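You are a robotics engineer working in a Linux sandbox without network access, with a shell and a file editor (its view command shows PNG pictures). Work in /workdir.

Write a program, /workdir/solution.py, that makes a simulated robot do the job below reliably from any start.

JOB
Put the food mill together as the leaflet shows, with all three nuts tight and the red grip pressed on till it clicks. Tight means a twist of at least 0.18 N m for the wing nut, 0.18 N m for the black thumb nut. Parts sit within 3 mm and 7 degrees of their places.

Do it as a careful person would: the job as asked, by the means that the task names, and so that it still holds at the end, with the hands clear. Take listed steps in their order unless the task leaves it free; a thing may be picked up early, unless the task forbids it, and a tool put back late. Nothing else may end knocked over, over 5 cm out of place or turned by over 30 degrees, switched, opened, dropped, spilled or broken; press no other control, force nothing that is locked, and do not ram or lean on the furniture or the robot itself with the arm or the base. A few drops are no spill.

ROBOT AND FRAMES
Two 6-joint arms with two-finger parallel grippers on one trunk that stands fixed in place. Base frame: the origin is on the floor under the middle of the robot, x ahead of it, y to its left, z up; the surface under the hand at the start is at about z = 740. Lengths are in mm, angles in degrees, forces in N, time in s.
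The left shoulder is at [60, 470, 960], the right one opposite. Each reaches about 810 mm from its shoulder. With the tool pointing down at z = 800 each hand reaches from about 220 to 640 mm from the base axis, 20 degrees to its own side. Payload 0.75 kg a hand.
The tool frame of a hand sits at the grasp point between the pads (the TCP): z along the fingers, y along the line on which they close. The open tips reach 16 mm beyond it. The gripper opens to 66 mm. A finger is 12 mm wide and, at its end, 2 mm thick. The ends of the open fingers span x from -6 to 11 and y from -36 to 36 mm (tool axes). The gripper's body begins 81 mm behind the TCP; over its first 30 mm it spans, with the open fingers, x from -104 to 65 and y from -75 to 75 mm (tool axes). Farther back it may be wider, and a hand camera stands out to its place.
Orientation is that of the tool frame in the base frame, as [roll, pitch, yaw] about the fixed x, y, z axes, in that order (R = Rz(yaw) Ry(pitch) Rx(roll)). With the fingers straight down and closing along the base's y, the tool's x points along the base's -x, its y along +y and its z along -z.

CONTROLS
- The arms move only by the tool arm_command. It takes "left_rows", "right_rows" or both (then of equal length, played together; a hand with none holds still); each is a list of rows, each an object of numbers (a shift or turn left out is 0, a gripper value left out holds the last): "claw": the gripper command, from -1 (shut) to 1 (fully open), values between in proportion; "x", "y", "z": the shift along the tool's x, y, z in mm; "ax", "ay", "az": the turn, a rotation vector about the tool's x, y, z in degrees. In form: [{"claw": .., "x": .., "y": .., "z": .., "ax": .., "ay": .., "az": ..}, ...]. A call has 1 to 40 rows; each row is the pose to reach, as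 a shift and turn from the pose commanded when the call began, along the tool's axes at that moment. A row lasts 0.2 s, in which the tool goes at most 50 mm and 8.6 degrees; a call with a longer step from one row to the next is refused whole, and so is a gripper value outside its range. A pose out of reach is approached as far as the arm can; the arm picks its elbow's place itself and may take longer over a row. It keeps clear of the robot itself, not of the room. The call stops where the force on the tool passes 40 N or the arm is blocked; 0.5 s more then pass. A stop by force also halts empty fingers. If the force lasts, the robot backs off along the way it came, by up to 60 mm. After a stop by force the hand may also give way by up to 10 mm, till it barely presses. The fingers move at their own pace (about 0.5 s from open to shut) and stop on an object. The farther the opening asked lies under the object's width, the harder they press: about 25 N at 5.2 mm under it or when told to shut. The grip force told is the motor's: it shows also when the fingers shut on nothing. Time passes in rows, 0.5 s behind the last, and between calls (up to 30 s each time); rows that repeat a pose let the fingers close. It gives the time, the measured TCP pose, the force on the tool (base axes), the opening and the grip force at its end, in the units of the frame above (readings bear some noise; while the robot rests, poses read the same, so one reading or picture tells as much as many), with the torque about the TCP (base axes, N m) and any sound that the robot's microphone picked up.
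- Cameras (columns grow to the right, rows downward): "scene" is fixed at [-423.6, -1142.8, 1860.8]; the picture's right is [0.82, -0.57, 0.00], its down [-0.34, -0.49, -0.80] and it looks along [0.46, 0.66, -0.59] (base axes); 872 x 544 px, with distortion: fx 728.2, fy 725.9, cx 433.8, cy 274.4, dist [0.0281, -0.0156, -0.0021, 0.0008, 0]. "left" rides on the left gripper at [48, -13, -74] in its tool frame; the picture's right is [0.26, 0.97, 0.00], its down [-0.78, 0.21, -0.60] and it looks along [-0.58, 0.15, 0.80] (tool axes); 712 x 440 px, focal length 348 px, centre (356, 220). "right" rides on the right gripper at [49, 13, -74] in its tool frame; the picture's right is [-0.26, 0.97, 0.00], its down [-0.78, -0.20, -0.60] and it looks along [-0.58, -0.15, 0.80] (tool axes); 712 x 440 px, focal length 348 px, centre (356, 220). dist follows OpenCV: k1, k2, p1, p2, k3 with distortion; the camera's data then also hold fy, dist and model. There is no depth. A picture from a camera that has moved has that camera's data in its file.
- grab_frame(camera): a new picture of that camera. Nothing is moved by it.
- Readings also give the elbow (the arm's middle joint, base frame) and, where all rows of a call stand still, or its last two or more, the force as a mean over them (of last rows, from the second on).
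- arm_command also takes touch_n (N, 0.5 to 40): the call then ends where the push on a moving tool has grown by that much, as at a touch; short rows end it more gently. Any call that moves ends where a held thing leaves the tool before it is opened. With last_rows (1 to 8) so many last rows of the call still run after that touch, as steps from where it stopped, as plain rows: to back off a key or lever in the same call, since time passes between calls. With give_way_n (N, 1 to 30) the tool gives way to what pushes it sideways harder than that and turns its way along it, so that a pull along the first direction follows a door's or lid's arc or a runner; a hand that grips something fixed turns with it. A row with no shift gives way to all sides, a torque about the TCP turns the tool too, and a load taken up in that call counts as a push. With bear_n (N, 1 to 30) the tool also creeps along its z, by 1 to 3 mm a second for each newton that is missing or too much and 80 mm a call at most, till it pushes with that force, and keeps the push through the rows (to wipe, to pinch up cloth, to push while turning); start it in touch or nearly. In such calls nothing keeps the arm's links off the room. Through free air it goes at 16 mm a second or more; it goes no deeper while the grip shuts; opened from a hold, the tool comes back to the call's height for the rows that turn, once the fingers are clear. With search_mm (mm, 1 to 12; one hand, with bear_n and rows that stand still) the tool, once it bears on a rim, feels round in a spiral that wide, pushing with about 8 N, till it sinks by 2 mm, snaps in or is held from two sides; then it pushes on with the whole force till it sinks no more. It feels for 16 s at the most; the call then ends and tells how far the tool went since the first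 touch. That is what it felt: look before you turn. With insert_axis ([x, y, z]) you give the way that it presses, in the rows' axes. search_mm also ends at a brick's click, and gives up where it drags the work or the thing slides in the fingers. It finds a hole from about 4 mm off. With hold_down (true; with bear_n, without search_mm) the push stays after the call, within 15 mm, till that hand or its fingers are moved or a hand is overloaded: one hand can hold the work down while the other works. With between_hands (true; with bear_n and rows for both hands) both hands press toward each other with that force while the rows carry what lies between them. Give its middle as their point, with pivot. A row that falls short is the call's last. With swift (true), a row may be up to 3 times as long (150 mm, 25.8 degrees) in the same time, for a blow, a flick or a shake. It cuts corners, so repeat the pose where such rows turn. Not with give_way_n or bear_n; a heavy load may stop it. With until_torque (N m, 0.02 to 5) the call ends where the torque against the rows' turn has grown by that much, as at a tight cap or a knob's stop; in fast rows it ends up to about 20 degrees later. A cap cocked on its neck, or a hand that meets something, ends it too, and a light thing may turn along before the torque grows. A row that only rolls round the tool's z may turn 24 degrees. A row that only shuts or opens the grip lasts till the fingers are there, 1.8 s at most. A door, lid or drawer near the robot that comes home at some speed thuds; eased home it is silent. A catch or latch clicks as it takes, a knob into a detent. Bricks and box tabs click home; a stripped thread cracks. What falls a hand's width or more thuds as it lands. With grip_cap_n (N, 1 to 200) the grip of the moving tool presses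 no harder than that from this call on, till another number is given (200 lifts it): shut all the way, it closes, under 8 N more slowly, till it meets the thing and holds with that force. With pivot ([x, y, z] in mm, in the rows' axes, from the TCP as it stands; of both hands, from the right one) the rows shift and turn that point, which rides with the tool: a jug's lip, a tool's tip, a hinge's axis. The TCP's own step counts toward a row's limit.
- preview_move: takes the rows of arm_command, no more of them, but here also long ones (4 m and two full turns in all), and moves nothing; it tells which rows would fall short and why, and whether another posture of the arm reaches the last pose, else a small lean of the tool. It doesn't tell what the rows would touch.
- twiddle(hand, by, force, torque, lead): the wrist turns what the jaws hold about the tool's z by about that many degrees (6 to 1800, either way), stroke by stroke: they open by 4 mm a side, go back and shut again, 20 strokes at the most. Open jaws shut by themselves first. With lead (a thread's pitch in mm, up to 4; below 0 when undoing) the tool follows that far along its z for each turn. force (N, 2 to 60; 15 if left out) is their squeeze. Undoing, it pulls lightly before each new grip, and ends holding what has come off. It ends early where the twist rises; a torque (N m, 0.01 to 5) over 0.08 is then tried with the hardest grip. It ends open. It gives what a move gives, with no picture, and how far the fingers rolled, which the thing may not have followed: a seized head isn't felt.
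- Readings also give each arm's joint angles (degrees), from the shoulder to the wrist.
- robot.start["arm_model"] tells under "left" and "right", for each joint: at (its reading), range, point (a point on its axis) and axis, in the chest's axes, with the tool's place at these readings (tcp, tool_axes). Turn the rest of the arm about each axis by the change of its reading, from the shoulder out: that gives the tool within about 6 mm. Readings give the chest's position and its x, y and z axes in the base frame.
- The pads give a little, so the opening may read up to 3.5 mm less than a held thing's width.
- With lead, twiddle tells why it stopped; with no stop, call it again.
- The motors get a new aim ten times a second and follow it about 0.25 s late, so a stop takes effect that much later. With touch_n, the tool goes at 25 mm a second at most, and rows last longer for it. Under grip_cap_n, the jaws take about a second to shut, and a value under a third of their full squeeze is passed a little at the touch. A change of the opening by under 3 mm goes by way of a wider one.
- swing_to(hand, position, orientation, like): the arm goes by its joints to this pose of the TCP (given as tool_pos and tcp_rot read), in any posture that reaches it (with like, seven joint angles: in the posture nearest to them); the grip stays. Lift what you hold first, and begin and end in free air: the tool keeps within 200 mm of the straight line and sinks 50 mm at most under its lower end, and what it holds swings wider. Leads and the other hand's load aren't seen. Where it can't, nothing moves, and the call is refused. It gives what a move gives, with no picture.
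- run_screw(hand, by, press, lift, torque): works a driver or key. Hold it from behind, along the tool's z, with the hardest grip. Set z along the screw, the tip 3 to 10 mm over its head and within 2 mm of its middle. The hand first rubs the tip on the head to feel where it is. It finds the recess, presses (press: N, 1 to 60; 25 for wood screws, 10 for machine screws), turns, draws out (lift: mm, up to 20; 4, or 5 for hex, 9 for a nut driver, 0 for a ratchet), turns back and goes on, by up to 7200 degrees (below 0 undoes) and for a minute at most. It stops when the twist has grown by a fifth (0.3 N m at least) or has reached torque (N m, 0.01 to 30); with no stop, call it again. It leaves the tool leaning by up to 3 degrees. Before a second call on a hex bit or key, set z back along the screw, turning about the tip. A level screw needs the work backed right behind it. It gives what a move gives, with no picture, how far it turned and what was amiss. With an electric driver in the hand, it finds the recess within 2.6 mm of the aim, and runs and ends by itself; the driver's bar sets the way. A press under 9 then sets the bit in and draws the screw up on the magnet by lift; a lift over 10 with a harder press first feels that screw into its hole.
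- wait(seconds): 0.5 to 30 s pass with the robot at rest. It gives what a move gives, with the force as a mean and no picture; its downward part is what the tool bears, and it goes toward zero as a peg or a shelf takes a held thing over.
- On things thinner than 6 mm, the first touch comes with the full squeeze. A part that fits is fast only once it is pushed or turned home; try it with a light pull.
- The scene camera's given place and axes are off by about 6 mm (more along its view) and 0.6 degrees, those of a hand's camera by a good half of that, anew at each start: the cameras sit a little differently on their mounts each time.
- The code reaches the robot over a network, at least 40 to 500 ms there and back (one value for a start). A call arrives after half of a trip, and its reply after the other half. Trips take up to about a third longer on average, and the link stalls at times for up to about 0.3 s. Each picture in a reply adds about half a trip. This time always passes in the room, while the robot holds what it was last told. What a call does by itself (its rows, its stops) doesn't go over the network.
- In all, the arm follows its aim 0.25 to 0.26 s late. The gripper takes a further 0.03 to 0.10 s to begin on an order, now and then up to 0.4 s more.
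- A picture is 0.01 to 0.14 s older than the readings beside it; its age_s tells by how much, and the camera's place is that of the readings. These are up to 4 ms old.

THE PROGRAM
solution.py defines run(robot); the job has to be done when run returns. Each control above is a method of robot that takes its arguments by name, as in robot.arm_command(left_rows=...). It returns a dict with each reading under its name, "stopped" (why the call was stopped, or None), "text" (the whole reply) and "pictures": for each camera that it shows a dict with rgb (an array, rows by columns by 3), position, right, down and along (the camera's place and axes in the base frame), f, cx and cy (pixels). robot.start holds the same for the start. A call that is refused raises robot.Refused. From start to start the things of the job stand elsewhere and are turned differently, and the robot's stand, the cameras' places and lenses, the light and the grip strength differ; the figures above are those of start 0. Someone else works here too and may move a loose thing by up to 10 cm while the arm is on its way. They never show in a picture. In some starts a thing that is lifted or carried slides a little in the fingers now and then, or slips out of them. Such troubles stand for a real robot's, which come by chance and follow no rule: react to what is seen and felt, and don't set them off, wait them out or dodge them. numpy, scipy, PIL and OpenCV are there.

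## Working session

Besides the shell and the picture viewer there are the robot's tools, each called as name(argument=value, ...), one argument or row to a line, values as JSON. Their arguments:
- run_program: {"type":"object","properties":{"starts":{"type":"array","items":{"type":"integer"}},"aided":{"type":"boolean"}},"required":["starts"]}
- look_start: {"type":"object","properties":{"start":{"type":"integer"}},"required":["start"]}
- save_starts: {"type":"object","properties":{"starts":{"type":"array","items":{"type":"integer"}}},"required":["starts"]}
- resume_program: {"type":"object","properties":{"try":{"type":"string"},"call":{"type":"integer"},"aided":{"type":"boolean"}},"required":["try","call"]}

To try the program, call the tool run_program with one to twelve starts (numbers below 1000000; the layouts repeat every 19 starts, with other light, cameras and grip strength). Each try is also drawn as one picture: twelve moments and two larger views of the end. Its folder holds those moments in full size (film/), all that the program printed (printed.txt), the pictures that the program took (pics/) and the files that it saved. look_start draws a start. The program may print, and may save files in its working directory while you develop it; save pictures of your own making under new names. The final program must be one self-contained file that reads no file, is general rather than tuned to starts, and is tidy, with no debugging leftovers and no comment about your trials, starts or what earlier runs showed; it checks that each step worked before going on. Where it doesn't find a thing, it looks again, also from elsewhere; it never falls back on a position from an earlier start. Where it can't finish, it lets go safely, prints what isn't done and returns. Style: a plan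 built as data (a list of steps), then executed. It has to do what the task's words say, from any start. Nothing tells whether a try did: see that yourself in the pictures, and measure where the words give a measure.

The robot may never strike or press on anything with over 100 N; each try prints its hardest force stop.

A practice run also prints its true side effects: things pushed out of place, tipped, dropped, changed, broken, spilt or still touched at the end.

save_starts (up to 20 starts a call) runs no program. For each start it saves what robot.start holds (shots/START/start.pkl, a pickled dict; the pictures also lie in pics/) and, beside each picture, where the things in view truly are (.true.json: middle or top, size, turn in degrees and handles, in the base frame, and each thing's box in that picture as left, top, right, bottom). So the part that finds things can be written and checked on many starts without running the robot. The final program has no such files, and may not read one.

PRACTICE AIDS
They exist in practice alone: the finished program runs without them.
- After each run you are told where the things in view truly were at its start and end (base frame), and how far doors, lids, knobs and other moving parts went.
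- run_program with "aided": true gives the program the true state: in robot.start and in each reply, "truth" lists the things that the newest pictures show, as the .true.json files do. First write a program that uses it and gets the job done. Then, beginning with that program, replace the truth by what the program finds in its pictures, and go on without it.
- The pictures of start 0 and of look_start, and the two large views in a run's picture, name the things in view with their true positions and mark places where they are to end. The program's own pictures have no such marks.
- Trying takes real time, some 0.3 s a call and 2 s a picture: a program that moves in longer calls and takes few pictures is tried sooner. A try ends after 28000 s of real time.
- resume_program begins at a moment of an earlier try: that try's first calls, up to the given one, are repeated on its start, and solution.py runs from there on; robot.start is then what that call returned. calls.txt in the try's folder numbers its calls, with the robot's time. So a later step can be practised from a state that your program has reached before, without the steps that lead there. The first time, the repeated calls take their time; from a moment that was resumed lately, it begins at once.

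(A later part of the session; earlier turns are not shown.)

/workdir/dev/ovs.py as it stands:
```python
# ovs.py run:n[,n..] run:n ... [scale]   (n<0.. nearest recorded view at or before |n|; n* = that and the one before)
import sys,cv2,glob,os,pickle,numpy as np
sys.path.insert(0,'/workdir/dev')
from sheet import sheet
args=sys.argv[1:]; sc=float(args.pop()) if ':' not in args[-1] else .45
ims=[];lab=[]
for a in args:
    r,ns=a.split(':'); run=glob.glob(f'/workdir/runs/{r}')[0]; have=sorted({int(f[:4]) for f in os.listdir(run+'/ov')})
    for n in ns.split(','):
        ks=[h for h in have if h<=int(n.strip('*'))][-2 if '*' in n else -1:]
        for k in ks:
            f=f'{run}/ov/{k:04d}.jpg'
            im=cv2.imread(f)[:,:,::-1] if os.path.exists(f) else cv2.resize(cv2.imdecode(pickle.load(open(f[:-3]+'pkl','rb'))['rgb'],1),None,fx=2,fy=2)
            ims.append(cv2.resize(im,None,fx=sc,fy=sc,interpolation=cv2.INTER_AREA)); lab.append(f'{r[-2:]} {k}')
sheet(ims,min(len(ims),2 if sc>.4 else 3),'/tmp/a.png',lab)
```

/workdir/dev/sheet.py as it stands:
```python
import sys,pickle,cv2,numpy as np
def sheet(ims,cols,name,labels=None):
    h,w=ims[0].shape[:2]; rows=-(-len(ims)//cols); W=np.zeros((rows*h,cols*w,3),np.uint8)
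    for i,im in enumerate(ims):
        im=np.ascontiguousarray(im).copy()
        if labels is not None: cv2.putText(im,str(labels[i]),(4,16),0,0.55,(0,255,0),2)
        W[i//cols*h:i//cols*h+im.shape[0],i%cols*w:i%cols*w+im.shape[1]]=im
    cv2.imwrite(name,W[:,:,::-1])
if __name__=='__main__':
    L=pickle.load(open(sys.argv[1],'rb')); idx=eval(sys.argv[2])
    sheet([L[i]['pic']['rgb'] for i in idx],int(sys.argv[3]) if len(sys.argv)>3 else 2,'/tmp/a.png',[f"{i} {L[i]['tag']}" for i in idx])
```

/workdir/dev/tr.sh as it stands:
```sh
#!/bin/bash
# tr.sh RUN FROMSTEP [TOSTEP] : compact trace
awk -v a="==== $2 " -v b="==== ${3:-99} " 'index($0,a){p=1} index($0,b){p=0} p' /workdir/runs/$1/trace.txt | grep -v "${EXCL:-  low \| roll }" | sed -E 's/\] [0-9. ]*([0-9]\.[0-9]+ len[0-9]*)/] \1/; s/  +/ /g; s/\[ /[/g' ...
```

run_program(
  starts=[63,77,79,84,85,86,87,88,89,90,91,92],
  aided=true,
)

```text
start 63: the program ran to its end; ended at 1220 s after 590 calls; force stops 0; side effects: none; picture: runs/032_start63/film.png
truly, at the start (base frame, mm): food mill hopper middle [409.0, 0.0, 806.0], turned 94.0 degrees; sieve disc middle [340.0, 241.0, 758.0], turned 90.0 degrees; mill paddle middle [390.0, 465.0, 791.0], turned -67.0 degrees; spacer sleeve middle [345.0, 319.0, 770.0], turned 145.0 degrees; bridge bar middle [635.0, -336.0, 751.0], turned -160.0 degrees; mill crank middle [612.0, -196.0, 761.0], turned -26.0 degrees; wing nut middle [296.0, -152.0, 746.0], turned 31.0 degrees; wing nut middle [341.0, -430.0, 748.0], turned -112.0 degrees; black thumb nut middle [463.0, -204.0, 757.0], turned 36.0 degrees; red crank grip middle [606.0, -87.0, 759.0], turned -152.0 degrees; blue drying board middle [496.0, 264.0, 753.0], turned -90.0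 degrees; blue drying board middle [456.0, -270.0, 744.0], turned -90.0 degrees
truly, at the end (base frame, mm): food mill hopper middle [343.0, 22.0, 806.0], turned 91.0 degrees; sieve disc middle [382.0, 22.0, 794.0], turned 121.0 degrees; mill paddle middle [382.0, 22.0, 838.0], turned 29.0 degrees; spacer sleeve middle [382.0, 23.0, 830.0], turned -71.0 degrees; bridge bar middle [382.0, 23.0, 856.0], turned -89.0 degrees; mill crank middle [353.0, 3.0, 875.0], turned -146.0 degrees; wing nut middle [384.0, -83.0, 868.0], turned -22.0 degrees; wing nut middle [379.0, 129.0, 868.0], turned 42.0 degrees; black thumb nut middle [381.0, 22.0, 887.0], turned 106.0 degrees; red crank grip middle [324.0, -16.0, 890.0], turned -116.0 degrees; blue drying board middle [455.0, -272.0, 744.0], turned -90.0 degrees
lay the bar over shaft and studs: something slipped out of the right hand
DONE 590 calls 1220 s, cpu 100

start 77: the program ran to its end; ended at 1593 s after 693 calls; force stops 0; side effects: none; picture: runs/032_start77/film.png
truly, at the start (base frame, mm): food mill hopper middle [483.0, 18.0, 806.0], turned -86.0 degrees; sieve disc middle [318.0, 280.0, 758.0], turned 105.0 degrees; mill paddle middle [602.0, 234.0, 800.0], turned -50.0 degrees; spacer sleeve middle [426.0, 402.0, 751.0], turned 2.0 degrees; bridge bar middle [489.0, -478.0, 744.0], turned -4.0 degrees; mill crank middle [312.0, -192.0, 761.0], turned -151.0 degrees; wing nut middle [494.0, -152.0, 752.0], turned 91.0 degrees; wing nut middle [492.0, -254.0, 757.0], turned 166.0 degrees; black thumb nut middle [280.0, -54.0, 748.0], turned 17.0 degrees; red crank grip middle [436.0, -267.0, 768.0], turned 95.0 degrees; blue drying board middle [456.0, 270.0, 753.0], turned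 -90.0 degrees; blue drying board middle [463.0, -266.0, 744.0], turned -88.0 degrees
truly, at the end (base frame, mm): food mill hopper middle [440.0, 37.0, 806.0], turned -95.0 degrees; sieve disc middle [400.0, 42.0, 794.0], turned 85.0 degrees; mill paddle middle [401.0, 40.0, 838.0], turned 117.0 degrees; spacer sleeve middle [401.0, 40.0, 830.0], turned 112.0 degrees; bridge bar middle [401.0, 40.0, 856.0], turned -95.0 degrees; mill crank middle [420.0, 10.0, 875.0], turned -58.0 degrees; wing nut middle [410.0, 147.0, 868.0], turned -28.0 degrees; wing nut middle [392.0, -65.0, 868.0], turned -157.0 degrees; black thumb nut middle [402.0, 38.0, 887.0], turned -51.0 degrees; red crank grip middle [439.0, -19.0, 889.0], turned 82.0 degrees; blue drying board middle [456.0, 270.0, 753.0], turned -90.0 degrees; blue drying board middle [460.0, -266.0, 744.0], turned -89.0 degrees
lay the bar over shaft and studs: the bar has moved
lay the bar over shaft and studs: the bar caught 10 mm short of its seat
screw on the second wing nut: a pose is out of the right arm's reach
DONE 693 calls 1593 s, cpu 124

start 79: the program ran to its end; ended at 611 s after 337 calls; force stops 0; side effects: mill bar is still touched; picture: runs/032_start79/film.png
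truly, at the start (base frame, mm): food mill hopper middle [476.0, 100.0, 806.0], turned -90.0 degrees; sieve disc middle [365.0, 312.0, 758.0], turned 7.0 degrees; mill paddle middle [518.0, 458.0, 800.0], turned -94.0 degrees; spacer sleeve middle [648.0, 204.0, 761.0], turned -96.0 degrees; bridge bar middle [482.0, -302.0, 751.0], turned 79.0 degrees; mill crank middle [575.0, -73.0, 761.0], turned 26.0 degrees; wing nut middle [333.0, -315.0, 748.0], turned 160.0 degrees; wing nut middle [305.0, 67.0, 748.0], turned 1.0 degrees; black thumb nut middle [350.0, -128.0, 757.0], turned -81.0 degrees; red crank grip middle [290.0, 136.0, 759.0], turned -180.0 degrees; blue drying board middle [440.0, -155.0, 744.0], turned -92.0 degrees; blue drying board middle [450.0, 374.0, 753.0], turned -85.0 degrees
truly, at the end (base frame, mm): food mill hopper middle [455.0, 78.0, 806.0], turned -87.0 degrees; mill paddle middle [415.0, 77.0, 838.0], turned -134.0 degrees; spacer sleeve middle [415.0, 76.0, 830.0], turned -134.0 degrees; bridge bar middle [272.0, -481.0, 1066.0], turned 0.0 degrees; mill crank middle [574.0, -73.0, 761.0], turned 26.0 degrees; wing nut middle [333.0, -315.0, 748.0], turned 160.0 degrees; wing nut middle [575.0, 298.0, 757.0], turned 30.0 degrees; black thumb nut middle [350.0, -128.0, 757.0], turned -81.0 degrees; red crank grip middle [290.0, 136.0, 759.0], turned -180.0 degrees; blue drying board middle [450.0, 374.0, 753.0], turned -85.0 degrees
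lay the bar over shaft and studs: the bar has slid too far in the fingers
while getting clear: there is nowhere to lay the bar
while getting clear: there is nowhere to lay the bar
while getting clear: there is nowhere to lay the bar
lay the bar over shaft and studs: the bar is not to be seen
while getting clear: there is nowhere to lay the bar
while getting clear: there is nowhere to lay the bar
while getting clear: there is nowhere to lay the bar
lay the bar over shaft and studs: the bar is not to be seen
while getting clear: there is nowhere to lay the bar
while getting clear: there is nowhere to lay the bar
while getting clear: there is nowhere to lay the bar
lay the bar over shaft and studs: the bar is not to be seen
while getting clear: there is nowhere to lay the bar
while getting clear: there is nowhere to lay the bar
while getting clear: there is nowhere to lay the bar
NOT DONE: lay the bar over shaft and studs

start 84: the program ran to its end; ended at 1454 s after 642 calls; force stops 0; side effects: none; picture: runs/032_start84/film.png
truly, at the start (base frame, mm): food mill hopper middle [476.0, 0.0, 806.0], turned -90.0 degrees; sieve disc middle [448.0, 216.0, 758.0], turned -79.0 degrees; mill paddle middle [355.0, 384.0, 792.0], turned -149.0 degrees; spacer sleeve middle [486.0, 338.0, 770.0], turned -85.0 degrees; bridge bar middle [406.0, -408.0, 749.0], turned 15.0 degrees; mill crank middle [291.0, -189.0, 759.0], turned -64.0 degrees; wing nut middle [296.0, -103.0, 748.0], turned -7.0 degrees; wing nut middle [507.0, -143.0, 748.0], turned -169.0 degrees; black thumb nut middle [650.0, -215.0, 748.0], turned 160.0 degrees; red crank grip middle [601.0, -333.0, 768.0], turned 167.0 degrees; blue drying board middle [456.0, -270.0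, 744.0], turned -90.0 degrees; blue drying board middle [467.0, 265.0, 753.0], turned -82.0 degrees
truly, at the end (base frame, mm): food mill hopper middle [415.0, 26.0, 806.0], turned -99.0 degrees; sieve disc middle [377.0, 34.0, 794.0], turned -103.0 degrees; mill paddle middle [377.0, 34.0, 838.0], turned -66.0 degrees; spacer sleeve middle [377.0, 35.0, 830.0], turned -8.0 degrees; bridge bar middle [378.0, 33.0, 856.0], turned -99.0 degrees; mill crank middle [394.0, 4.0, 876.0], turned -60.0 degrees; wing nut middle [395.0, 137.0, 868.0], turned -73.0 degrees; wing nut middle [360.0, -72.0, 868.0], turned -161.0 degrees; black thumb nut middle [377.0, 33.0, 887.0], turned -131.0 degrees; red crank grip middle [411.0, -26.0, 890.0], turned -157.0 degrees; blue drying board middle [456.0, -270.0, 744.0], turned -90.0 degrees; blue drying board middle [467.0, 264.0, 753.0], turned -82.0 degrees
screw on the first wing nut: the first wing nut is not where it seemed to be
DONE 642 calls 1454 s, cpu 112

start 85: the program ran to its end; ended at 701 s after 343 calls; force stops 0; side effects: mill bar is still touched; picture: runs/032_start85/film.png
truly, at the start (base frame, mm): food mill hopper middle [516.0, 95.0, 806.0], turned -87.0 degrees; sieve disc middle [412.0, 327.0, 758.0], turned 32.0 degrees; mill paddle middle [609.0, 418.0, 800.0], turned 113.0 degrees; spacer sleeve middle [470.0, 433.0, 770.0], turned -174.0 degrees; bridge bar middle [579.0, -299.0, 751.0], turned -119.0 degrees; mill crank middle [694.0, -147.0, 758.0], turned 12.0 degrees; wing nut middle [619.0, -129.0, 757.0], turned 123.0 degrees; wing nut middle [558.0, -84.0, 757.0], turned -97.0 degrees; black thumb nut middle [322.0, -147.0, 748.0], turned 49.0 degrees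; red crank grip middle [475.0, -352.0, 759.0], turned -131.0 degrees; blue drying board middle [514.0, -158.0, 744.0], turned -92.0 degrees; blue drying board middle [531.0, 360.0, 753.0], turned -84.0 degrees
truly, at the end (base frame, mm): food mill hopper middle [442.0, 57.0, 806.0], turned -83.0 degrees; sieve disc middle [403.0, 52.0, 794.0], turned -7.0 degrees; mill paddle middle [404.0, 52.0, 838.0], turned 68.0 degrees; spacer sleeve middle [404.0, 52.0, 830.0], turned 129.0 degrees; bridge bar middle [266.0, -476.0, 1071.0], turned -180.0 degrees; mill crank middle [694.0, -147.0, 758.0], turned 12.0 degrees; wing nut middle [558.0, -84.0, 757.0], turned -97.0 degrees; black thumb nut middle [322.0, -147.0, 748.0], turned 49.0 degrees; red crank grip middle [475.0, -352.0, 759.0], turned -131.0 degrees; blue drying board middle [531.0, 360.0, 753.0], turned -84.0 degrees
lay the bar over shaft and studs: the bar caught 6 mm short of its seat
while getting clear: there is nowhere to lay the bar
while getting clear: there is nowhere to lay the bar
while getting clear: there is nowhere to lay the bar
lay the bar over shaft and studs: the bar is not to be seen
while getting clear: there is nowhere to lay the bar
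while getting clear: there is nowhere to lay the bar
while getting clear: there is nowhere to lay the bar
lay the bar over shaft and studs: the bar is not to be seen
while getting clear: there is nowhere to lay the bar
while getting clear: there is nowhere to lay the bar
while getting clear: there is nowhere to lay the bar
lay the bar over shaft and studs: the bar is not to be seen
while getting clear: there is nowhere to lay the bar
while getting clear: there is nowhere to lay the bar
while getting clear: there is nowhere to lay the bar
NOT DONE: lay the bar over shaft and studs

start 86: the program ran to its end; ended at 1375 s after 670 calls; force stops 0; side effects: none; picture: runs/032_start86/film.png
truly, at the start (base frame, mm): food mill hopper middle [511.0, 14.0, 806.0], turned -91.0 degrees; sieve disc middle [381.0, 336.0, 758.0], turned 93.0 degrees; mill paddle middle [501.0, 247.0, 800.0], turned 176.0 degrees; spacer sleeve middle [341.0, 2.0, 761.0], turned -142.0 degrees; bridge bar middle [457.0, -338.0, 753.0], turned -173.0 degrees; mill crank middle [338.0, -170.0, 757.0], turned 108.0 degrees; wing nut middle [415.0, -403.0, 748.0], turned -21.0 degrees; wing nut middle [478.0, -141.0, 748.0], turned 83.0 degrees; black thumb nut middle [497.0, -437.0, 748.0], turned 64.0 degrees; red crank grip middle [535.0, -154.0, 759.0], turned 108.0 degrees; blue drying board middle [503.0, 268.0, 753.0], turned -94.0 degrees; blue drying board middle [506.0, -270.0, 744.0], turned -90.0 degrees
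truly, at the end (base frame, mm): food mill hopper middle [438.0, 37.0, 806.0], turned -98.0 degrees; sieve disc middle [400.0, 41.0, 794.0], turned 54.0 degrees; mill paddle middle [400.0, 42.0, 838.0], turned 143.0 degrees; spacer sleeve middle [400.0, 42.0, 830.0], turned -166.0 degrees; bridge bar middle [400.0, 43.0, 856.0], turned 82.0 degrees; mill crank middle [427.0, 21.0, 874.0], turned -37.0 degrees; wing nut middle [414.0, 147.0, 868.0], turned 131.0 degrees; wing nut middle [384.0, -63.0, 868.0], turned -170.0 degrees; black thumb nut middle [362.0, 22.0, 801.0], turned 169.0 degrees; red crank grip middle [535.0, -154.0, 759.0], turned 108.0 degrees
screw on the thumb nut: the thumb nut does not sit in its place
screw on the thumb nut: the thumb nut is not to be seen
screw on the thumb nut: the thumb nut is not to be seen
screw on the thumb nut: the thumb nut is not to be seen
NOT DONE: screw on the thumb nut

start 87: the program ran to its end; ended at 1231 s after 615 calls; force stops 0; side effects: none; picture: runs/032_start87/film.png
truly, at the start (base frame, mm): food mill hopper middle [514.0, 89.0, 806.0], turned 180.0 degrees; sieve disc middle [381.0, 422.0, 758.0], turned 146.0 degrees; mill paddle middle [606.0, 292.0, 800.0], turned -85.0 degrees; spacer sleeve middle [504.0, 543.0, 761.0], turned 112.0 degrees; bridge bar middle [395.0, -260.0, 753.0], turned 24.0 degrees; mill crank middle [609.0, -191.0, 761.0], turned 81.0 degrees; wing nut middle [294.0, -35.0, 748.0], turned -155.0 degrees; wing nut middle [404.0, -103.0, 757.0], turned 132.0 degrees; black thumb nut middle [581.0, -329.0, 748.0], turned -102.0 degrees; red crank grip middle [325.0, -96.0, 768.0], turned -128.0 degrees; blue drying board middle [456.0,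 -170.0, 744.0], turned -90.0 degrees; blue drying board middle [456.0, 370.0, 753.0], turned -90.0 degrees
truly, at the end (base frame, mm): food mill hopper middle [412.0, 81.0, 806.0], turned -133.0 degrees; sieve disc middle [383.0, 109.0, 794.0], turned 105.0 degrees; mill paddle middle [383.0, 108.0, 838.0], turned 22.0 degrees; spacer sleeve middle [383.0, 108.0, 830.0], turned -106.0 degrees; bridge bar middle [383.0, 108.0, 856.0], turned -133.0 degrees; mill crank middle [399.0, 77.0, 875.0], turned -63.0 degrees; wing nut middle [456.0, 185.0, 868.0], turned 106.0 degrees; wing nut middle [311.0, 30.0, 868.0], turned -20.0 degrees; black thumb nut middle [384.0, 106.0, 887.0], turned 3.0 degrees; red crank grip middle [415.0, 46.0, 889.0], turned -129.0 degrees; blue drying board middle [456.0, 370.0, 753.0], turned -90.0 degrees
lay the bar over shaft and studs: the bar does not sit in its place
screw on the second wing nut: the fingers did not shut on the second wing nut as they should
DONE 615 calls 1231 s, cpu 103

start 88: the program ran to its end; ended at 1396 s after 666 calls; force stops 0; side effects: none; picture: runs/032_start88/film.png
truly, at the start (base frame, mm): food mill hopper middle [439.0, 154.0, 806.0], turned -92.0 degrees; sieve disc middle [314.0, 368.0, 758.0], turned 9.0 degrees; mill paddle middle [565.0, 440.0, 800.0], turned 32.0 degrees; spacer sleeve middle [421.0, 452.0, 770.0], turned 13.0 degrees; bridge bar middle [423.0, -270.0, 750.0], turned -111.0 degrees; mill crank middle [408.0, -3.0, 759.0], turned -168.0 degrees; wing nut middle [486.0, -64.0, 757.0], turned -93.0 degrees; wing nut middle [589.0, -190.0, 757.0], turned -77.0 degrees; black thumb nut middle [280.0, -19.0, 748.0], turned -109.0 degrees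; red crank grip middle [283.0, -96.0, 759.0], turned -37.0 degrees; blue drying board middle [472.0, -118.0, 744.0], turned -93.0 degrees; blue drying board middle [457.0, 417.0, 753.0], turned -95.0 degrees
truly, at the end (base frame, mm): food mill hopper middle [390.0, 105.0, 806.0], turned -92.0 degrees; sieve disc middle [350.0, 108.0, 794.0], turned -21.0 degrees; mill paddle middle [351.0, 108.0, 838.0], turned -59.0 degrees; bridge bar middle [351.0, 107.0, 856.0], turned 88.0 degrees; mill crank middle [371.0, 81.0, 876.0], turned -53.0 degrees; wing nut middle [348.0, 1.0, 868.0], turned -33.0 degrees; wing nut middle [354.0, 212.0, 868.0], turned -149.0 degrees; black thumb nut middle [351.0, 107.0, 886.0], turned 84.0 degrees; red crank grip middle [391.0, 53.0, 891.0], turned -7.0 degrees; blue drying board middle [457.0, 416.0, 753.0], turned -95.0 degrees
DONE 666 calls 1396 s, cpu 117

start 89: the program ran to its end; ended at 284 s after 128 calls; force stops 0; side effects: none; picture: runs/032_start89/film.png
truly, at the start (base frame, mm): food mill hopper middle [460.0, 7.0, 806.0], turned -95.0 degrees; sieve disc middle [281.0, 225.0, 758.0], turned -69.0 degrees; mill paddle middle [376.0, 414.0, 792.0], turned -151.0 degrees; spacer sleeve middle [548.0, 336.0, 770.0], turned 113.0 degrees; bridge bar middle [536.0, -440.0, 744.0], turned 24.0 degrees; mill crank middle [279.0, 2.0, 752.0], turned 103.0 degrees; wing nut middle [393.0, -277.0, 757.0], turned -59.0 degrees; wing nut middle [651.0, -314.0, 748.0], turned -83.0 degrees; black thumb nut middle [647.0, -256.0, 748.0], turned -58.0 degrees; red crank grip middle [270.0, -131.0, 759.0], turned 17.0 degrees; blue drying board middle [456.0, -270.0, 744.0], turned -90.0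 degrees; blue drying board middle [443.0, 269.0, 753.0], turned -92.0 degrees
truly, at the end (base frame, mm): food mill hopper middle [460.0, 7.0, 806.0], turned -95.0 degrees; sieve disc middle [281.0, 225.0, 758.0], turned -69.0 degrees; mill paddle middle [376.0, 414.0, 792.0], turned -151.0 degrees; spacer sleeve middle [548.0, 336.0, 770.0], turned 113.0 degrees; bridge bar middle [536.0, -440.0, 744.0], turned 24.0 degrees; mill crank middle [333.0, 28.0, 752.0], turned 107.0 degrees; wing nut middle [393.0, -277.0, 757.0], turned -59.0 degrees; wing nut middle [651.0, -314.0, 748.0], turned -83.0 degrees; black thumb nut middle [647.0, -256.0, 748.0], turned -58.0 degrees; red crank grip middle [270.0, -131.0, 759.0], turned 17.0 degrees; blue drying board middle [443.0, 269.0, 753.0], turned -92.0 degrees; blue drying board middle [456.0, -270.0, 744.0], turned -90.0 degrees
stand the hopper within reach: the crank has moved
stand the hopper within reach: no hand can take the crank as it lies
stand the hopper within reach: no hand can take the crank as it lies
stand the hopper within reach: no hand can take the crank as it lies
NOT DONE: stand the hopper within reach

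start 90: the program ran to its end; ended at 1289 s after 588 calls; force stops 0; side effects: none; picture: runs/032_start90/film.png
truly, at the start (base frame, mm): food mill hopper middle [445.0, 93.0, 806.0], turned -90.0 degrees; sieve disc middle [337.0, 364.0, 758.0], turned -94.0 degrees; mill paddle middle [586.0, 300.0, 800.0], turned -59.0 degrees; spacer sleeve middle [472.0, 446.0, 770.0], turned -39.0 degrees; bridge bar middle [619.0, -267.0, 753.0], turned 156.0 degrees; mill crank middle [321.0, -83.0, 759.0], turned -1.0 degrees; wing nut middle [369.0, -218.0, 757.0], turned 115.0 degrees; wing nut middle [552.0, -61.0, 752.0], turned 89.0 degrees; black thumb nut middle [515.0, -159.0, 757.0], turned 162.0 degrees; red crank grip middle [408.0, -108.0, 768.0], turned -169.0 degrees; blue drying board middle [461.0, 358.0, 753.0], turned -88.0 degrees; blue drying board middle [483.0, -173.0, 744.0], turned -91.0 degrees
truly, at the end (base frame, mm): food mill hopper middle [405.0, 89.0, 806.0], turned -90.0 degrees; sieve disc middle [366.0, 90.0, 794.0], turned -116.0 degrees; mill paddle middle [367.0, 89.0, 838.0], turned 128.0 degrees; spacer sleeve middle [367.0, 90.0, 830.0], turned 140.0 degrees; bridge bar middle [366.0, 89.0, 856.0], turned -90.0 degrees; mill crank middle [390.0, 63.0, 875.0], turned -48.0 degrees; wing nut middle [366.0, 195.0, 868.0], turned 22.0 degrees; wing nut middle [367.0, -17.0, 868.0], turned -28.0 degrees; black thumb nut middle [368.0, 88.0, 887.0], turned -85.0 degrees; red crank grip middle [414.0, 38.0, 889.0], turned -141.0 degrees; blue drying board middle [461.0, 358.0, 753.0], turned -88.0 degrees
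lay the disc in the hopper: something slipped out of the left hand
screw on the first wing nut: the fingers did not shut on the first wing nut as they should
DONE 588 calls 1289 s, cpu 104

start 91: the program ran to its end; ended at 1510 s after 643 calls; force stops 0; side effects: none; picture: runs/032_start91/film.png
truly, at the start (base frame, mm): food mill hopper middle [476.0, 150.0, 806.0], turned -90.0 degrees; sieve disc middle [322.0, 369.0, 758.0], turned -149.0 degrees; mill paddle middle [573.0, 432.0, 800.0], turned 132.0 degrees; spacer sleeve middle [446.0, 292.0, 761.0], turned 89.0 degrees; bridge bar middle [549.0, -232.0, 752.0], turned -150.0 degrees; mill crank middle [541.0, -20.0, 761.0], turned 46.0 degrees; wing nut middle [401.0, -285.0, 748.0], turned -101.0 degrees; wing nut middle [331.0, -16.0, 757.0], turned -43.0 degrees; black thumb nut middle [378.0, -18.0, 757.0], turned -180.0 degrees; red crank grip middle [280.0, 48.0, 759.0], turned -133.0 degrees; blue drying board middle [456.0, -120.0, 744.0], turned -90.0 degrees; blue drying board middle [456.0, 420.0, 753.0], turned -90.0 degrees; mill leaflet middle [761.0, 202.0, 873.0], turned -91.0 degrees
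truly, at the end (base frame, mm): food mill hopper middle [395.0, 96.0, 806.0], turned -85.0 degrees; sieve disc middle [357.0, 94.0, 794.0], turned 171.0 degrees; mill paddle middle [357.0, 94.0, 838.0], turned -139.0 degrees; spacer sleeve middle [357.0, 94.0, 830.0], turned -155.0 degrees; bridge bar middle [356.0, 93.0, 856.0], turned -85.0 degrees; mill crank middle [333.0, 69.0, 876.0], turned -134.0 degrees; wing nut middle [365.0, -13.0, 868.0], turned 100.0 degrees; wing nut middle [347.0, 199.0, 868.0], turned -171.0 degrees; black thumb nut middle [357.0, 94.0, 887.0], turned 0.0 degrees; red crank grip middle [309.0, 44.0, 890.0], turned -110.0 degrees; blue drying board middle [456.0, 420.0, 753.0], turned -90.0 degrees
DONE 643 calls 1510 s, cpu 114

start 92: the program ran to its end; ended at 1175 s after 572 calls; force stops 0; side effects: none; picture: runs/032_start92/film.png
truly, at the start (base frame, mm): food mill hopper middle [526.0, 0.0, 806.0], turned -90.0 degrees; sieve disc middle [430.0, 192.0, 758.0], turned -14.0 degrees; mill paddle middle [532.0, 445.0, 791.0], turned 176.0 degrees; spacer sleeve middle [605.0, 351.0, 770.0], turned -106.0 degrees; bridge bar middle [520.0, -337.0, 753.0], turned -3.0 degrees; mill crank middle [551.0, -237.0, 761.0], turned -91.0 degrees; wing nut middle [364.0, -55.0, 748.0], turned 100.0 degrees; wing nut middle [669.0, -185.0, 757.0], turned -85.0 degrees; black thumb nut middle [590.0, -456.0, 748.0], turned 14.0 degrees; red crank grip middle [413.0, -260.0, 768.0], turned 120.0 degrees; blue drying board middle [524.0, -267.0, 744.0], turned -93.0 degrees; blue drying board middle [506.0, 270.0, 753.0], turned -90.0 degrees
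truly, at the end (base frame, mm): food mill hopper middle [444.0, -43.0, 806.0], turned -88.0 degrees; sieve disc middle [406.0, -45.0, 794.0], turned 168.0 degrees; mill paddle middle [405.0, -45.0, 838.0], turned 80.0 degrees; spacer sleeve middle [406.0, -45.0, 830.0], turned 147.0 degrees; bridge bar middle [405.0, -45.0, 856.0], turned 92.0 degrees; mill crank middle [371.0, -42.0, 875.0], turned 176.0 degrees; wing nut middle [408.0, -150.0, 868.0], turned 107.0 degrees; wing nut middle [402.0, 62.0, 868.0], turned -118.0 degrees; black thumb nut middle [404.0, -45.0, 887.0], turned -120.0 degrees; red crank grip middle [336.0, -40.0, 889.0], turned 149.0 degrees
DONE 572 calls 1175 s, cpu 93
```

```bash
cd /workdir; for r in 79 85; do echo "== $r"; EXCL=XXX dev/tr.sh 032_start$r 5 6 | head -34 | cut -c1-150; done
```

```text
== 79
[198 348s] ==== 5 lay the bar over shaft and studs (cpu 48)
[205 364s] locate bar [479.4 -301.8 748.1] t3 [-0.3 -0. -0.6 -0.2 0.7 -0.2] 0.77 len1868 | true-off [-2.6 -0.1 1. ] tilt 3 z [740.0, 761.0]
[205 364s] take bar right cost 2.8 hold 3.9 tilt 32->35 open 38/38 to [415.8 78.4 852.9] t0
[210 375s] settle [0. 0.3 0.9]
[213 379s] grip o21.6 [-0.4 -0.2 0.7 0.7 -1. 0.4] 0.86 len1271
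[218 392s] grip o21.6 [-0.5 -0.2 0.4 0.4 0.8 0.5] 0.90 len1292
[218 392s] track True [0.9 -1.4 -0.4 0.4 -0.2 0. ] 0.85 len1115
[219 394s] force right [13.4, 18.1, -1.9]
[221 395s] grip o21.6 [0. -0. 0. 0.1 0.2 0.2] 0.87 len1275
[221 395s] track True [-0. -0.5 -0.1 -0.1 -0.1 -0.1] 0.83 len1170
[221 395s] TROUBLE Trouble('the bar has slid too far in the fingers') <insert:1922 <put_on:2080 <carry_out:2220
[222 398s] TROUBLE Trouble('there is nowhere to lay the bar') <lay_aside:1847 <recover:1857 <w:2295 <carry_out:2227
[223 400s] TROUBLE Trouble('there is nowhere to lay the bar') <lay_aside:1847 <recover:1857 <w:2295 <carry_out:2227
[233 423s] mill True [-1.6 2.4 0.2 0.2 0.1 -0.2] 0.54 len4063
[233 423s] on mill paddle [0.1 0.2 0. -0. 0. -0. ] 0.54 len1390
[233 423s] SEARCH bar
[258 467s] mill True [-0.3 -0.4 -0.7 -0.1 0. 0.2] 0.77 len3022
[258 467s] found [('bar', None), ('crank', ([542.0, -88.0], 3)), ('grip', ([289.0, 138.0], 2)), ('thumb nut', ([348.0, -126.0], 2)), ('first wing nut'
[258 467s] TROUBLE Trouble('the bar is not to be seen') <search:1359 <w:2295 <locate:1365 <w:2295 <choose_way:2042 <put_on:2078
[259 470s] TROUBLE Trouble('there is nowhere to lay the bar') <lay_aside:1847 <recover:1857 <w:2295 <carry_out:2227
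[260 472s] TROUBLE Trouble('there is nowhere to lay the bar') <lay_aside:1847 <recover:1857 <w:2295 <carry_out:2227
[268 485s] mill True [0.2 0.2 1.3 0.2 -0.3 0. ] 0.54 len4100
[268 485s] on mill paddle [-0.1 0.1 -0. 0. 0. -0. ] 0.53 len1405
[268 485s] SEARCH bar
[293 530s] mill True [-0.4 -0.4 -1.3 -0.2 0.3 -0.2] 0.75 len3026
[293 530s] found [('bar', None), ('crank', ([542.0, -88.0], 3)), ('grip', ([289.0, 139.0], 1)), ('thumb nut', ([348.0, -127.0], 3)), ('first wing nut'
[293 530s] TROUBLE Trouble('the bar is not to be seen') <search:1359 <w:2295 <locate:1365 <w:2295 <choose_way:2042 <put_on:2078
[294 534s] TROUBLE Trouble('there is nowhere to lay the bar') <lay_aside:1847 <recover:1857 <w:2295 <carry_out:2227
[295 536s] TROUBLE Trouble('there is nowhere to lay the bar') <lay_aside:1847 <recover:1857 <w:2295 <carry_out:2227
[303 549s] mill True [1. -0. 1.2 -0.1 0. 0. ] 0.70 len3607
[303 549s] on mill paddle [-0.2 -0. 0. -0. -0. -0. ] 0.61 len1437
[303 549s] SEARCH bar
[328 594s] mill True [-0.6 0.5 -1.2 0.2 -0.1 0.2] 0.64 len2949
[328 594s] found [('bar', None), ('crank', ([543.0, -89.0], 2)), ('grip', ([290.0, 139.0], 1)), ('thumb nut', ([349.0, -127.0], 2)), ('first wing nut'
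== 85
[183 361s] ==== 5 lay the bar over shaft and studs (cpu 42)
[189 377s] locate bar [575.9 -305. 748.6] t3 [-1.8 -1.8 0.8 0.8 1.1 -0. ] 0.86 len1959 | true-off [-3.1 -6.2 1.5] tilt 4 z [740.0, 762.0]
[189 377s] take bar right cost 2.0 hold 3.9 tilt 31->28 open 38/38 to [402.6 46.4 852.7] t0
[193 388s] settle [0.1 -0.1 0.2]
[196 392s] grip o21.3 [-0.4 0. 0.1 0. 0.1 0.3] 0.76 len905
[199 398s] grip o21.3 [0.1 0. -0.1 -0. 0.1 0. ] 0.60 len683
[199 398s] track True [-1. -0.6 0.8 -0.1 -0. -0.1] 0.62 len1289
[202 402s] grip o21.3 [-0.2 -0.2 0.5 0.1 -0.1 -0.1] 0.72 len912
[202 402s] track True [3.2 2.3 -1.6 0.1 -0.1 -0.1] 0.42 len1198
[207 408s] settle [-0.4 -0.2 0.6]
[208 411s] low [-0.7 -0.4 -2. -0.4 -0.1 0. ] z 141.9 F [0.3 1.4 2.2]
[209 412s] low [-1.4 -0.1 -3. 0. 0.3 0.3] z 132.0 F [0.4 0.2 6.4]
[210 414s] low [-1.3 0. 5.9 0.3 0.2 0.2] z 131.9 F [-1.3 -3.8 11.3]
[211 415s] low [-0.8 0.7 4.1 0.3 0.2 -0. ] z 132.0 F [1.7 1.5 9.8]
[212 417s] force right [-13.4, -16.7, 5.3]
[212 417s] low [-2.4 -0.2 4.1 0.2 0.1 0. ] z 132.0 F [-13.4 -16.7 5.3]
[213 419s] low [0.2 -0.3 4.2 0.2 -0.3 0.7] z 132.0 F [4.5 1.1 12.6]
[214 421s] low [-1.5 2. 4.1 0.3 -0.4 0.9] z 131.9 F [4.3 4. 12.2]
[215 423s] force right [-14.0, -17.8, 4.9]
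[215 423s] low [-1.2 -0.4 4.5 0.1 -0.1 -0.3] z 132.3 F [-14. -17.8 4.9]
[216 424s] low [1.1 1.6 4.2 0.4 0.4 -1.3] z 132.0 F [0.1 -0.7 5.6]
[217 426s] low [-3.1 -0.5 -2.3 -0.4 0.6 -0.2] z 125.5 F [-9.7 -10. 0.8]
[218 428s] low [-3.1 1.4 1.3 0.1 0.6 -0.2] z 117.9 F [0. -0.8 7.2]
[219 430s] low [-2.9 1.8 7.9 0.4 0.5 -0.3] z 117.4 F [-0.4 -1.8 16.2]
[220 433s] low [-0.3 1.3 4.7 0.2 0.1 0.1] z 118.1 F [9.9 10.5 -0.4]
[221 435s] force right [-15.3, -17.7, 7.2]
[221 435s] low [-1.9 0.6 4.5 0.4 0.1 0.1] z 117.8 F [-15.3 -17.7 7.2]
[222 437s] low [1.3 0.9 4.1 0.4 -0.1 0.8] z 117.5 F [4.6 1.5 12.4]
[223 440s] low [-1.4 2.4 4.7 0.3 -0.6 0.8] z 118.1 F [8.5 10.3 -1. ]
[224 442s] force right [-14.7, -17.1, 4.7]
[224 442s] low [-0.9 0.3 4.5 0.2 0.2 -0.2] z 117.9 F [-14.7 -17.1 4.7]
[225 445s] low [1.1 1.2 5. 0.6 0.2 -0.9] z 118.4 F [12.7 15.3 0.4]
[226 447s] low [-1.9 2.2 4.4 0.4 0.1 -0.4] z 117.7 F [-11. -11.6 3.9]
[227 450s] low [1.5 0.4 4.5 0.2 -1.3 1.6] z 117.8 F [11.2 10.6 0.7]
```

```bash
cd /workdir; for r in 77 87; do echo "== $r"; EXCL=XXX dev/tr.sh 032_start$r 5 6 | head -56 | cut -c1-150; done
```

```text
== 77
[179 371s] ==== 5 lay the bar over shaft and studs (cpu 57)
[185 387s] locate bar [488.1 -476.7 740.3] t1 [0.4 1.8 0.3 3.6 0.4 0.2] 0.42 len2308 | true-off [-0.8 1.3 0.2] tilt 0 z [740.0, 748.0]
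[185 387s] take bar right cost 2.1 hold 3.9 tilt 14->14 open 38/38 to [393.7 31.9 851.8] t0
[187 392s] TROUBLE Trouble('the bar has moved') <take:1796 <w:2295 <put_on:2079 <carry_out:2220
[193 405s] mill True [0.7 -0.2 1.3 -0. 0.1 -0.1] 0.67 len3503
[193 405s] on mill paddle [0. -0.2 -0. -0. 0. -0.6] 0.46 len1381
[199 421s] SEARCH bar
[203 429s] found [('bar', ([523.0, -436.0], 2)), ('crank', ([339.0, -175.0], 3)), ('grip', ([434.0, -267.0], 1)), ('thumb nut', ([278.0, -53.0], 2)), 
[207 437s] locate bar [522.4 -436.3 741.4] t0 [34.3 40.4 1.2 0.6 -0.5 -1.5] 0.77 len2480 | true-off [-1.6 -0.4 1.3] tilt 0 z [740.0, 748.0]
[207 437s] take bar right cost 2.2 hold 3.9 tilt 14->14 open 38/38 to [394.7 31.8 853.1] t0
[211 446s] settle [0.3 -0.9 -0.2]
[214 450s] grip o21.4 [-0.1 0.1 0.8 1. -0.7 0.3] 0.88 len1184
[218 459s] grip o21.4 [-0.1 -0.2 0.6 -0.3 0.3 0. ] 0.84 len1201
[218 459s] track True [0.1 -1.1 -0.1 0.1 -0.1 0.3] 0.70 len1286
[221 462s] grip o21.4 [-0.1 0. -0. -0.3 -0.1 -0.1] 0.77 len1190
[221 462s] track True [0.4 -0.3 1. -0.1 0.1 -0.1] 0.68 len1386
[228 471s] settle [-1.1 -1.3 -0.5]
[229 472s] low [-0.5 -1.1 -4.6 -0.5 0.3 -0. ] z 141.4 F [-5.6 -7.5 0. ]
[230 474s] low [0. -0.3 -0.2 -0.2 0.1 -0.2] z 136.8 F [9. 12.9 -2.1]
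[231 477s] low [-0.2 -0.3 -0.6 0. 0.2 -0.2] z 127.4 F [0.8 -0.2 3.1]
[232 478s] low [0.8 -0.1 5. 0.2 -0.1 -0. ] z 124.0 F [5.3 3.3 13.4]
[233 480s] low [1.4 0.5 4. 0.4 -0.3 -0.3] z 124.0 F [6.5 6.2 10.7]
[234 482s] low [-0.6 -0.3 4. 0.1 0. -0.3] z 124.0 F [-3. -5.6 7. ]
[235 483s] low [2. -1.1 3.9 0.4 -0.2 0.4] z 123.9 F [0.7 -1.8 9.2]
[236 485s] low [0.6 1.5 3.9 0.6 -0.4 0.7] z 123.9 F [5.8 7. 11.5]
[237 487s] force right [-13.6, -18.6, 4.7]
[237 487s] low [-0.1 -1.6 3.9 -0.1 0.1 -0.4] z 123.9 F [-13.6 -18.6 4.7]
[238 489s] low [2. 0.3 4.1 0.3 -0.1 -1.1] z 124.1 F [12.1 14.8 1.2]
[239 491s] low [-1.9 0.8 4. 0.2 -0.1 -0.1] z 124.0 F [-7. -7.9 2.3]
[240 493s] force right [-12.5, -18.5, 4.8]
[240 493s] low [1.8 -1.4 3.9 -0. -0.5 1. ] z 123.9 F [-12.5 -18.5 4.8]
[241 496s] force right [13.3, 18.3, -0.3]
[241 496s] low [0.6 1.8 4.1 0.5 -0.8 0.3] z 124.1 F [13.3 18.3 -0.3]
[242 498s] low [-2.4 0.4 4. 0.4 0.3 -1. ] z 124.0 F [-10.6 -12.9 1.6]
[243 499s] low [2.6 0.4 3.9 0.3 0.1 -2. ] z 123.9 F [0.4 0.3 6. ]
[244 502s] low [-0.9 2.4 3.7 0.3 -0.2 0.1] z 123.7 F [12. 17.8 0.3]
[244 502s] lower -> 9.7 F [12. 17.8 0.3]
[245 505s] TROUBLE Trouble('the bar caught 10 mm short of its seat') <insert:1928 <put_on:2080 <carry_out:2220
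[250 516s] grip o21.4 [0. 0.2 -0.9 0.3 -0.4 0.7] 0.79 len1204
[251 518s] let go bar [474.4 -349.5 749.9] t0
[260 536s] mill True [-1.4 2.9 -1.1 -0.1 -0. -0.4] 0.43 len3561
[260 536s] on mill paddle [1.1 1.1 -0. 0. 0. 3.3] 0.40 len1354
[266 550s] locate bar [473.9 -350. 750.5] t0 [-0.5 -0.6 0.5 -0.2 0.3 -179.9] 0.80 len2595 | true-off [-1.1 -0.1 1.4] tilt 0 z [749.0, 757.0]
[266 550s] take bar right cost 2.1 hold 3.9 tilt 21->21 open 38/38 to [393.9 33.4 852.9] t0
[270 559s] settle [0.2 -0.6 1.2]
[273 563s] grip o21.5 [-0.3 0.1 0.6 0.7 -1.2 0.7] 0.89 len1212
[277 572s] grip o21.5 [-0.3 -0.2 0.8 -0.2 1.1 0.2] 0.84 len1242
[277 572s] track True [1.9 -1.7 1.1 0. -0. 0.3] 0.45 len1195
[280 576s] grip o21.5 [-0.1 -0. -0. -0.4 -0.3 -0.2] 0.77 len1244
[280 576s] track True [-0.1 -0.1 -0.6 0.1 -0. -0. ] 0.73 len1430
[286 584s] settle [-0.7 0. 0.2]
[287 586s] low [0.3 0.2 -1.2 -0.2 -0.1 -0. ] z 144.2 F [0.9 2. 1.9]
[288 588s] low [0.5 0. -1.1 -0.2 -0.2 0. ] z 135.3 F [0.5 1.8 3.3]
[289 589s] low [0.7 0.3 1.6 -0.1 -0.1 -0.4] z 129.0 F [-1.1 0.2 3.7]
[290 591s] low [0.9 0.5 5.3 0.3 0.2 -0.4] z 123.7 F [0.8 -0.4 13.8]
[291 593s] low [0.2 -0.3 4.1 0.2 0.2 -0.7] z 123.8 F [-10.8 -14.1 6.4]
== 87
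[177 306s] ==== 5 lay the bar over shaft and studs (cpu 49)
[183 319s] locate bar [399.4 -257.8 750.2] t0 [0.5 -0.4 1.2 -1.4 -0.7 -0. ] 0.86 len2363 | true-off [4.4 2.1 1.1] tilt 0 z [749.0, 757.0]
[183 319s] take bar right cost 3.4 hold 3.9 tilt 35->35 open 38/38 to [383.9 102.3 852.9] t0
[192 332s] settle [0.7 0.6 1.5]
[195 335s] grip o21.4 [-0.3 -0.1 0.2 0.9 -0.8 0.6] 0.85 len785
[200 347s] grip o21.4 [0. 0.1 -0.2 -0.1 -0. -0. ] 0.87 len791
[200 347s] track True [-0.3 -1.7 0. -0.2 0.1 0. ] 0.78 len1334
[203 349s] grip o21.4 [0.1 0. 0. -0.3 0.3 -0.1] 0.83 len787
[203 349s] track True [-0.1 -0.3 -0.4 0. -0. 0. ] 0.83 len1294
[207 353s] settle [0.1 -0. 1.1]
[208 355s] low [0.7 0. -0.9 -0.2 0.2 0. ] z 143.6 F [0.7 1.1 3.7]
[209 357s] low [0.5 0.2 -0.7 -0.1 0.2 -0.1] z 134.8 F [1.6 1.6 3.2]
[210 358s] low [-0.1 -0.1 -0.6 -0.1 0.2 0. ] z 125.9 F [1.1 1.8 2.2]
[211 359s] low [-0.1 0.2 -0.9 -0.1 0.2 0.1] z 116.7 F [1.1 1.5 2.8]
[212 360s] low [-0.2 0.8 1.3 0. 0.1 0.2] z 111.3 F [1.3 2.8 6.8]
[212 360s] lower -> -1.2 F [1.3 2.8 6.8]
[212 360s] let go bar [383.6 101.3 851.3] t0
[223 383s] mill True [0.1 1.9 0. -0.1 0.2 -0.2] 0.79 len2652
[223 383s] on mill paddle [0.1 -0. -0. -0. -0. -0.2] 0.58 len1139
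[223 383s] inspect bar [0.3 -0.8 -1.8 -0.6 -11.9 -179.6] 0.19 len1703 | true-off [1.6 1.6 -1.4] tilt 0 z [852.0, 860.0]
[223 383s] TROUBLE Trouble('the bar does not sit in its place') <put_on:2082 <carry_out:2220
[227 390s] mill True [0.5 -0.6 0.4 -0.3 -0. 0. ] 0.78 len2643
[227 390s] on mill paddle [-0. 0.1 -0. 0. 0. 0.3] 0.69 len1175
[227 390s] inspect bar [0.6 0.3 0.2 0.3 -2.3 -179.9] 0.19 len1750 | true-off [1.7 2.2 1.1] tilt 0 z [852.0, 860.0]
```

```bash
cd /workdir; EXCL=XXX dev/tr.sh 032_start77 5 6 | tail -n +57 | cut -c1-150;  EXCL=XXX dev/tr.sh 032_start85 5 6 | tail -n +35 | head -8 | cut -c1-150; for d in runs/03[12]_start*; do r=${d#runs/}; echo "$r: $(EXCL=XXX dev/tr.sh $r 5 6 | grep ' low ' | sed -E 's/.* z ([0-9]+)\..*/\1/' | tr '\n' ' ' | cut -c1-110)"; done
```

```text
[292 594s] low [2.1 0.5 4. 0.5 0.1 -0.6] z 123.7 F [2.2 1.4 11.8]
[293 596s] low [-0.4 1.3 4. 0.4 0.1 0.1] z 123.7 F [-3.8 -4.9 7.9]
[294 597s] low [1.1 -1.3 4. 0.3 0. 0.5] z 123.7 F [-7. -11.1 7.7]
[295 600s] low [0.9 1.9 4.3 0.3 -0.3 -0.5] z 124.0 F [10.3 13.7 1.3]
[296 602s] low [-0.7 1.3 4. 0.2 0.5 -1.2] z 123.6 F [-13.2 -16. 5.2]
[297 605s] low [3.2 0.6 4.1 0.4 -0.1 -0.2] z 123.8 F [11.2 12. 0.6]
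[298 606s] low [0. 2.7 4.2 0.4 -0.9 1.1] z 123.8 F [11.5 14.6 -0.5]
[299 609s] low [0.4 -0.7 4.3 0.1 -0.5 1.2] z 124.0 F [-9.9 -16.4 5.8]
[300 611s] low [2.6 0.7 0.7 0.1 -0.2 -1.2] z 120.4 F [12.3 14.3 -3.2]
[301 614s] low [2. 0.4 0.9 0.2 0.1 -0.8] z 112.3 F [1.1 0.5 3.7]
[301 614s] lower -> -1.1 F [1.1 0.5 3.7]
[301 614s] let go bar [395.2 30.7 852.3] t0
[311 635s] mill True [-1.1 3.4 0.3 0.3 0.2 0.3] 0.59 len3104
[311 635s] on mill paddle [-1. 0.3 0. -0. 0. -1.2] 0.47 len1164
[311 635s] inspect bar [-0.2 -0.1 0.5 -0.5 -2.8 -179.7] 0.44 len1589 | true-off [-3. 1. 2.1] tilt 0 z [852.0, 860.0]
[228 452s] low [0.3 3.7 4.3 0.6 -0.8 1.1] z 117.7 F [11.3 13.9 -0.1]
[229 454s] force right [-14.4, -16.3, 5.8]
[229 454s] low [-2. 1.7 4.5 0.3 0.6 -0.8] z 117.9 F [-14.4 -16.3 5.8]
[230 457s] force right [14.6, 18.0, -1.2]
[230 457s] low [2.3 -0.3 4.9 0.5 0.6 -1.5] z 118.3 F [14.6 18. -1.2]
[231 458s] low [-1.7 2.7 4.6 0.7 -0.2 0.6] z 118.0 F [12. 14.8 0. ]
[231 458s] lower -> 6.1 F [12. 14.8 0. ]
[232 461s] TROUBLE Trouble('the bar caught 6 mm short of its seat') <insert:1928 <put_on:2080 <carry_out:2220
031_start57: 
031_start58: 
031_start59: 144 136 130 130 130 130 130 130 130 130 130 124 111 110 
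031_start61: 145 135 127 119 113 
031_start62: 144 135 125 116 113 
031_start63: 145 135 124 118 116 114 114 
031_start64: 142 131 125 125 125 125 125 125 125 125 125 125 122 115 113 
031_start68: 
031_start69: 
031_start71: 146 134 125 116 112 
031_start74: 149 141 132 124 124 124 124 124 124 120 112 112 
031_start75: 144 134 125 117 111 
032_start63: 144 135 125 117 117 117 117 116 115 115 116 115 114 113 
032_start77: 141 136 127 124 124 124 123 123 123 124 124 123 124 124 123 123 144 135 129 123 123 123 123 123 124 123 123 12
032_start79: 
032_start84: 144 135 126 117 112 
032_start85: 141 132 131 132 132 132 131 132 132 125 117 117 118 117 117 118 117 118 117 117 117 117 118 118 
032_start86: 142 131 122 118 111 
032_start87: 143 134 125 116 111 
032_start88: 142 134 131 131 130 127 118 114 
032_start89: 
032_start90: 144 134 132 132 132 125 115 113 
032_start91: 149 145 134 124 118 113 
032_start92: 143 134 126 116 111 
```

```bash
cd /workdir; python dev/ovs.py '032_start85:199,202' '032_start77:218,221' '032_start87:223*' 0.45
```

```text
(no output)
```

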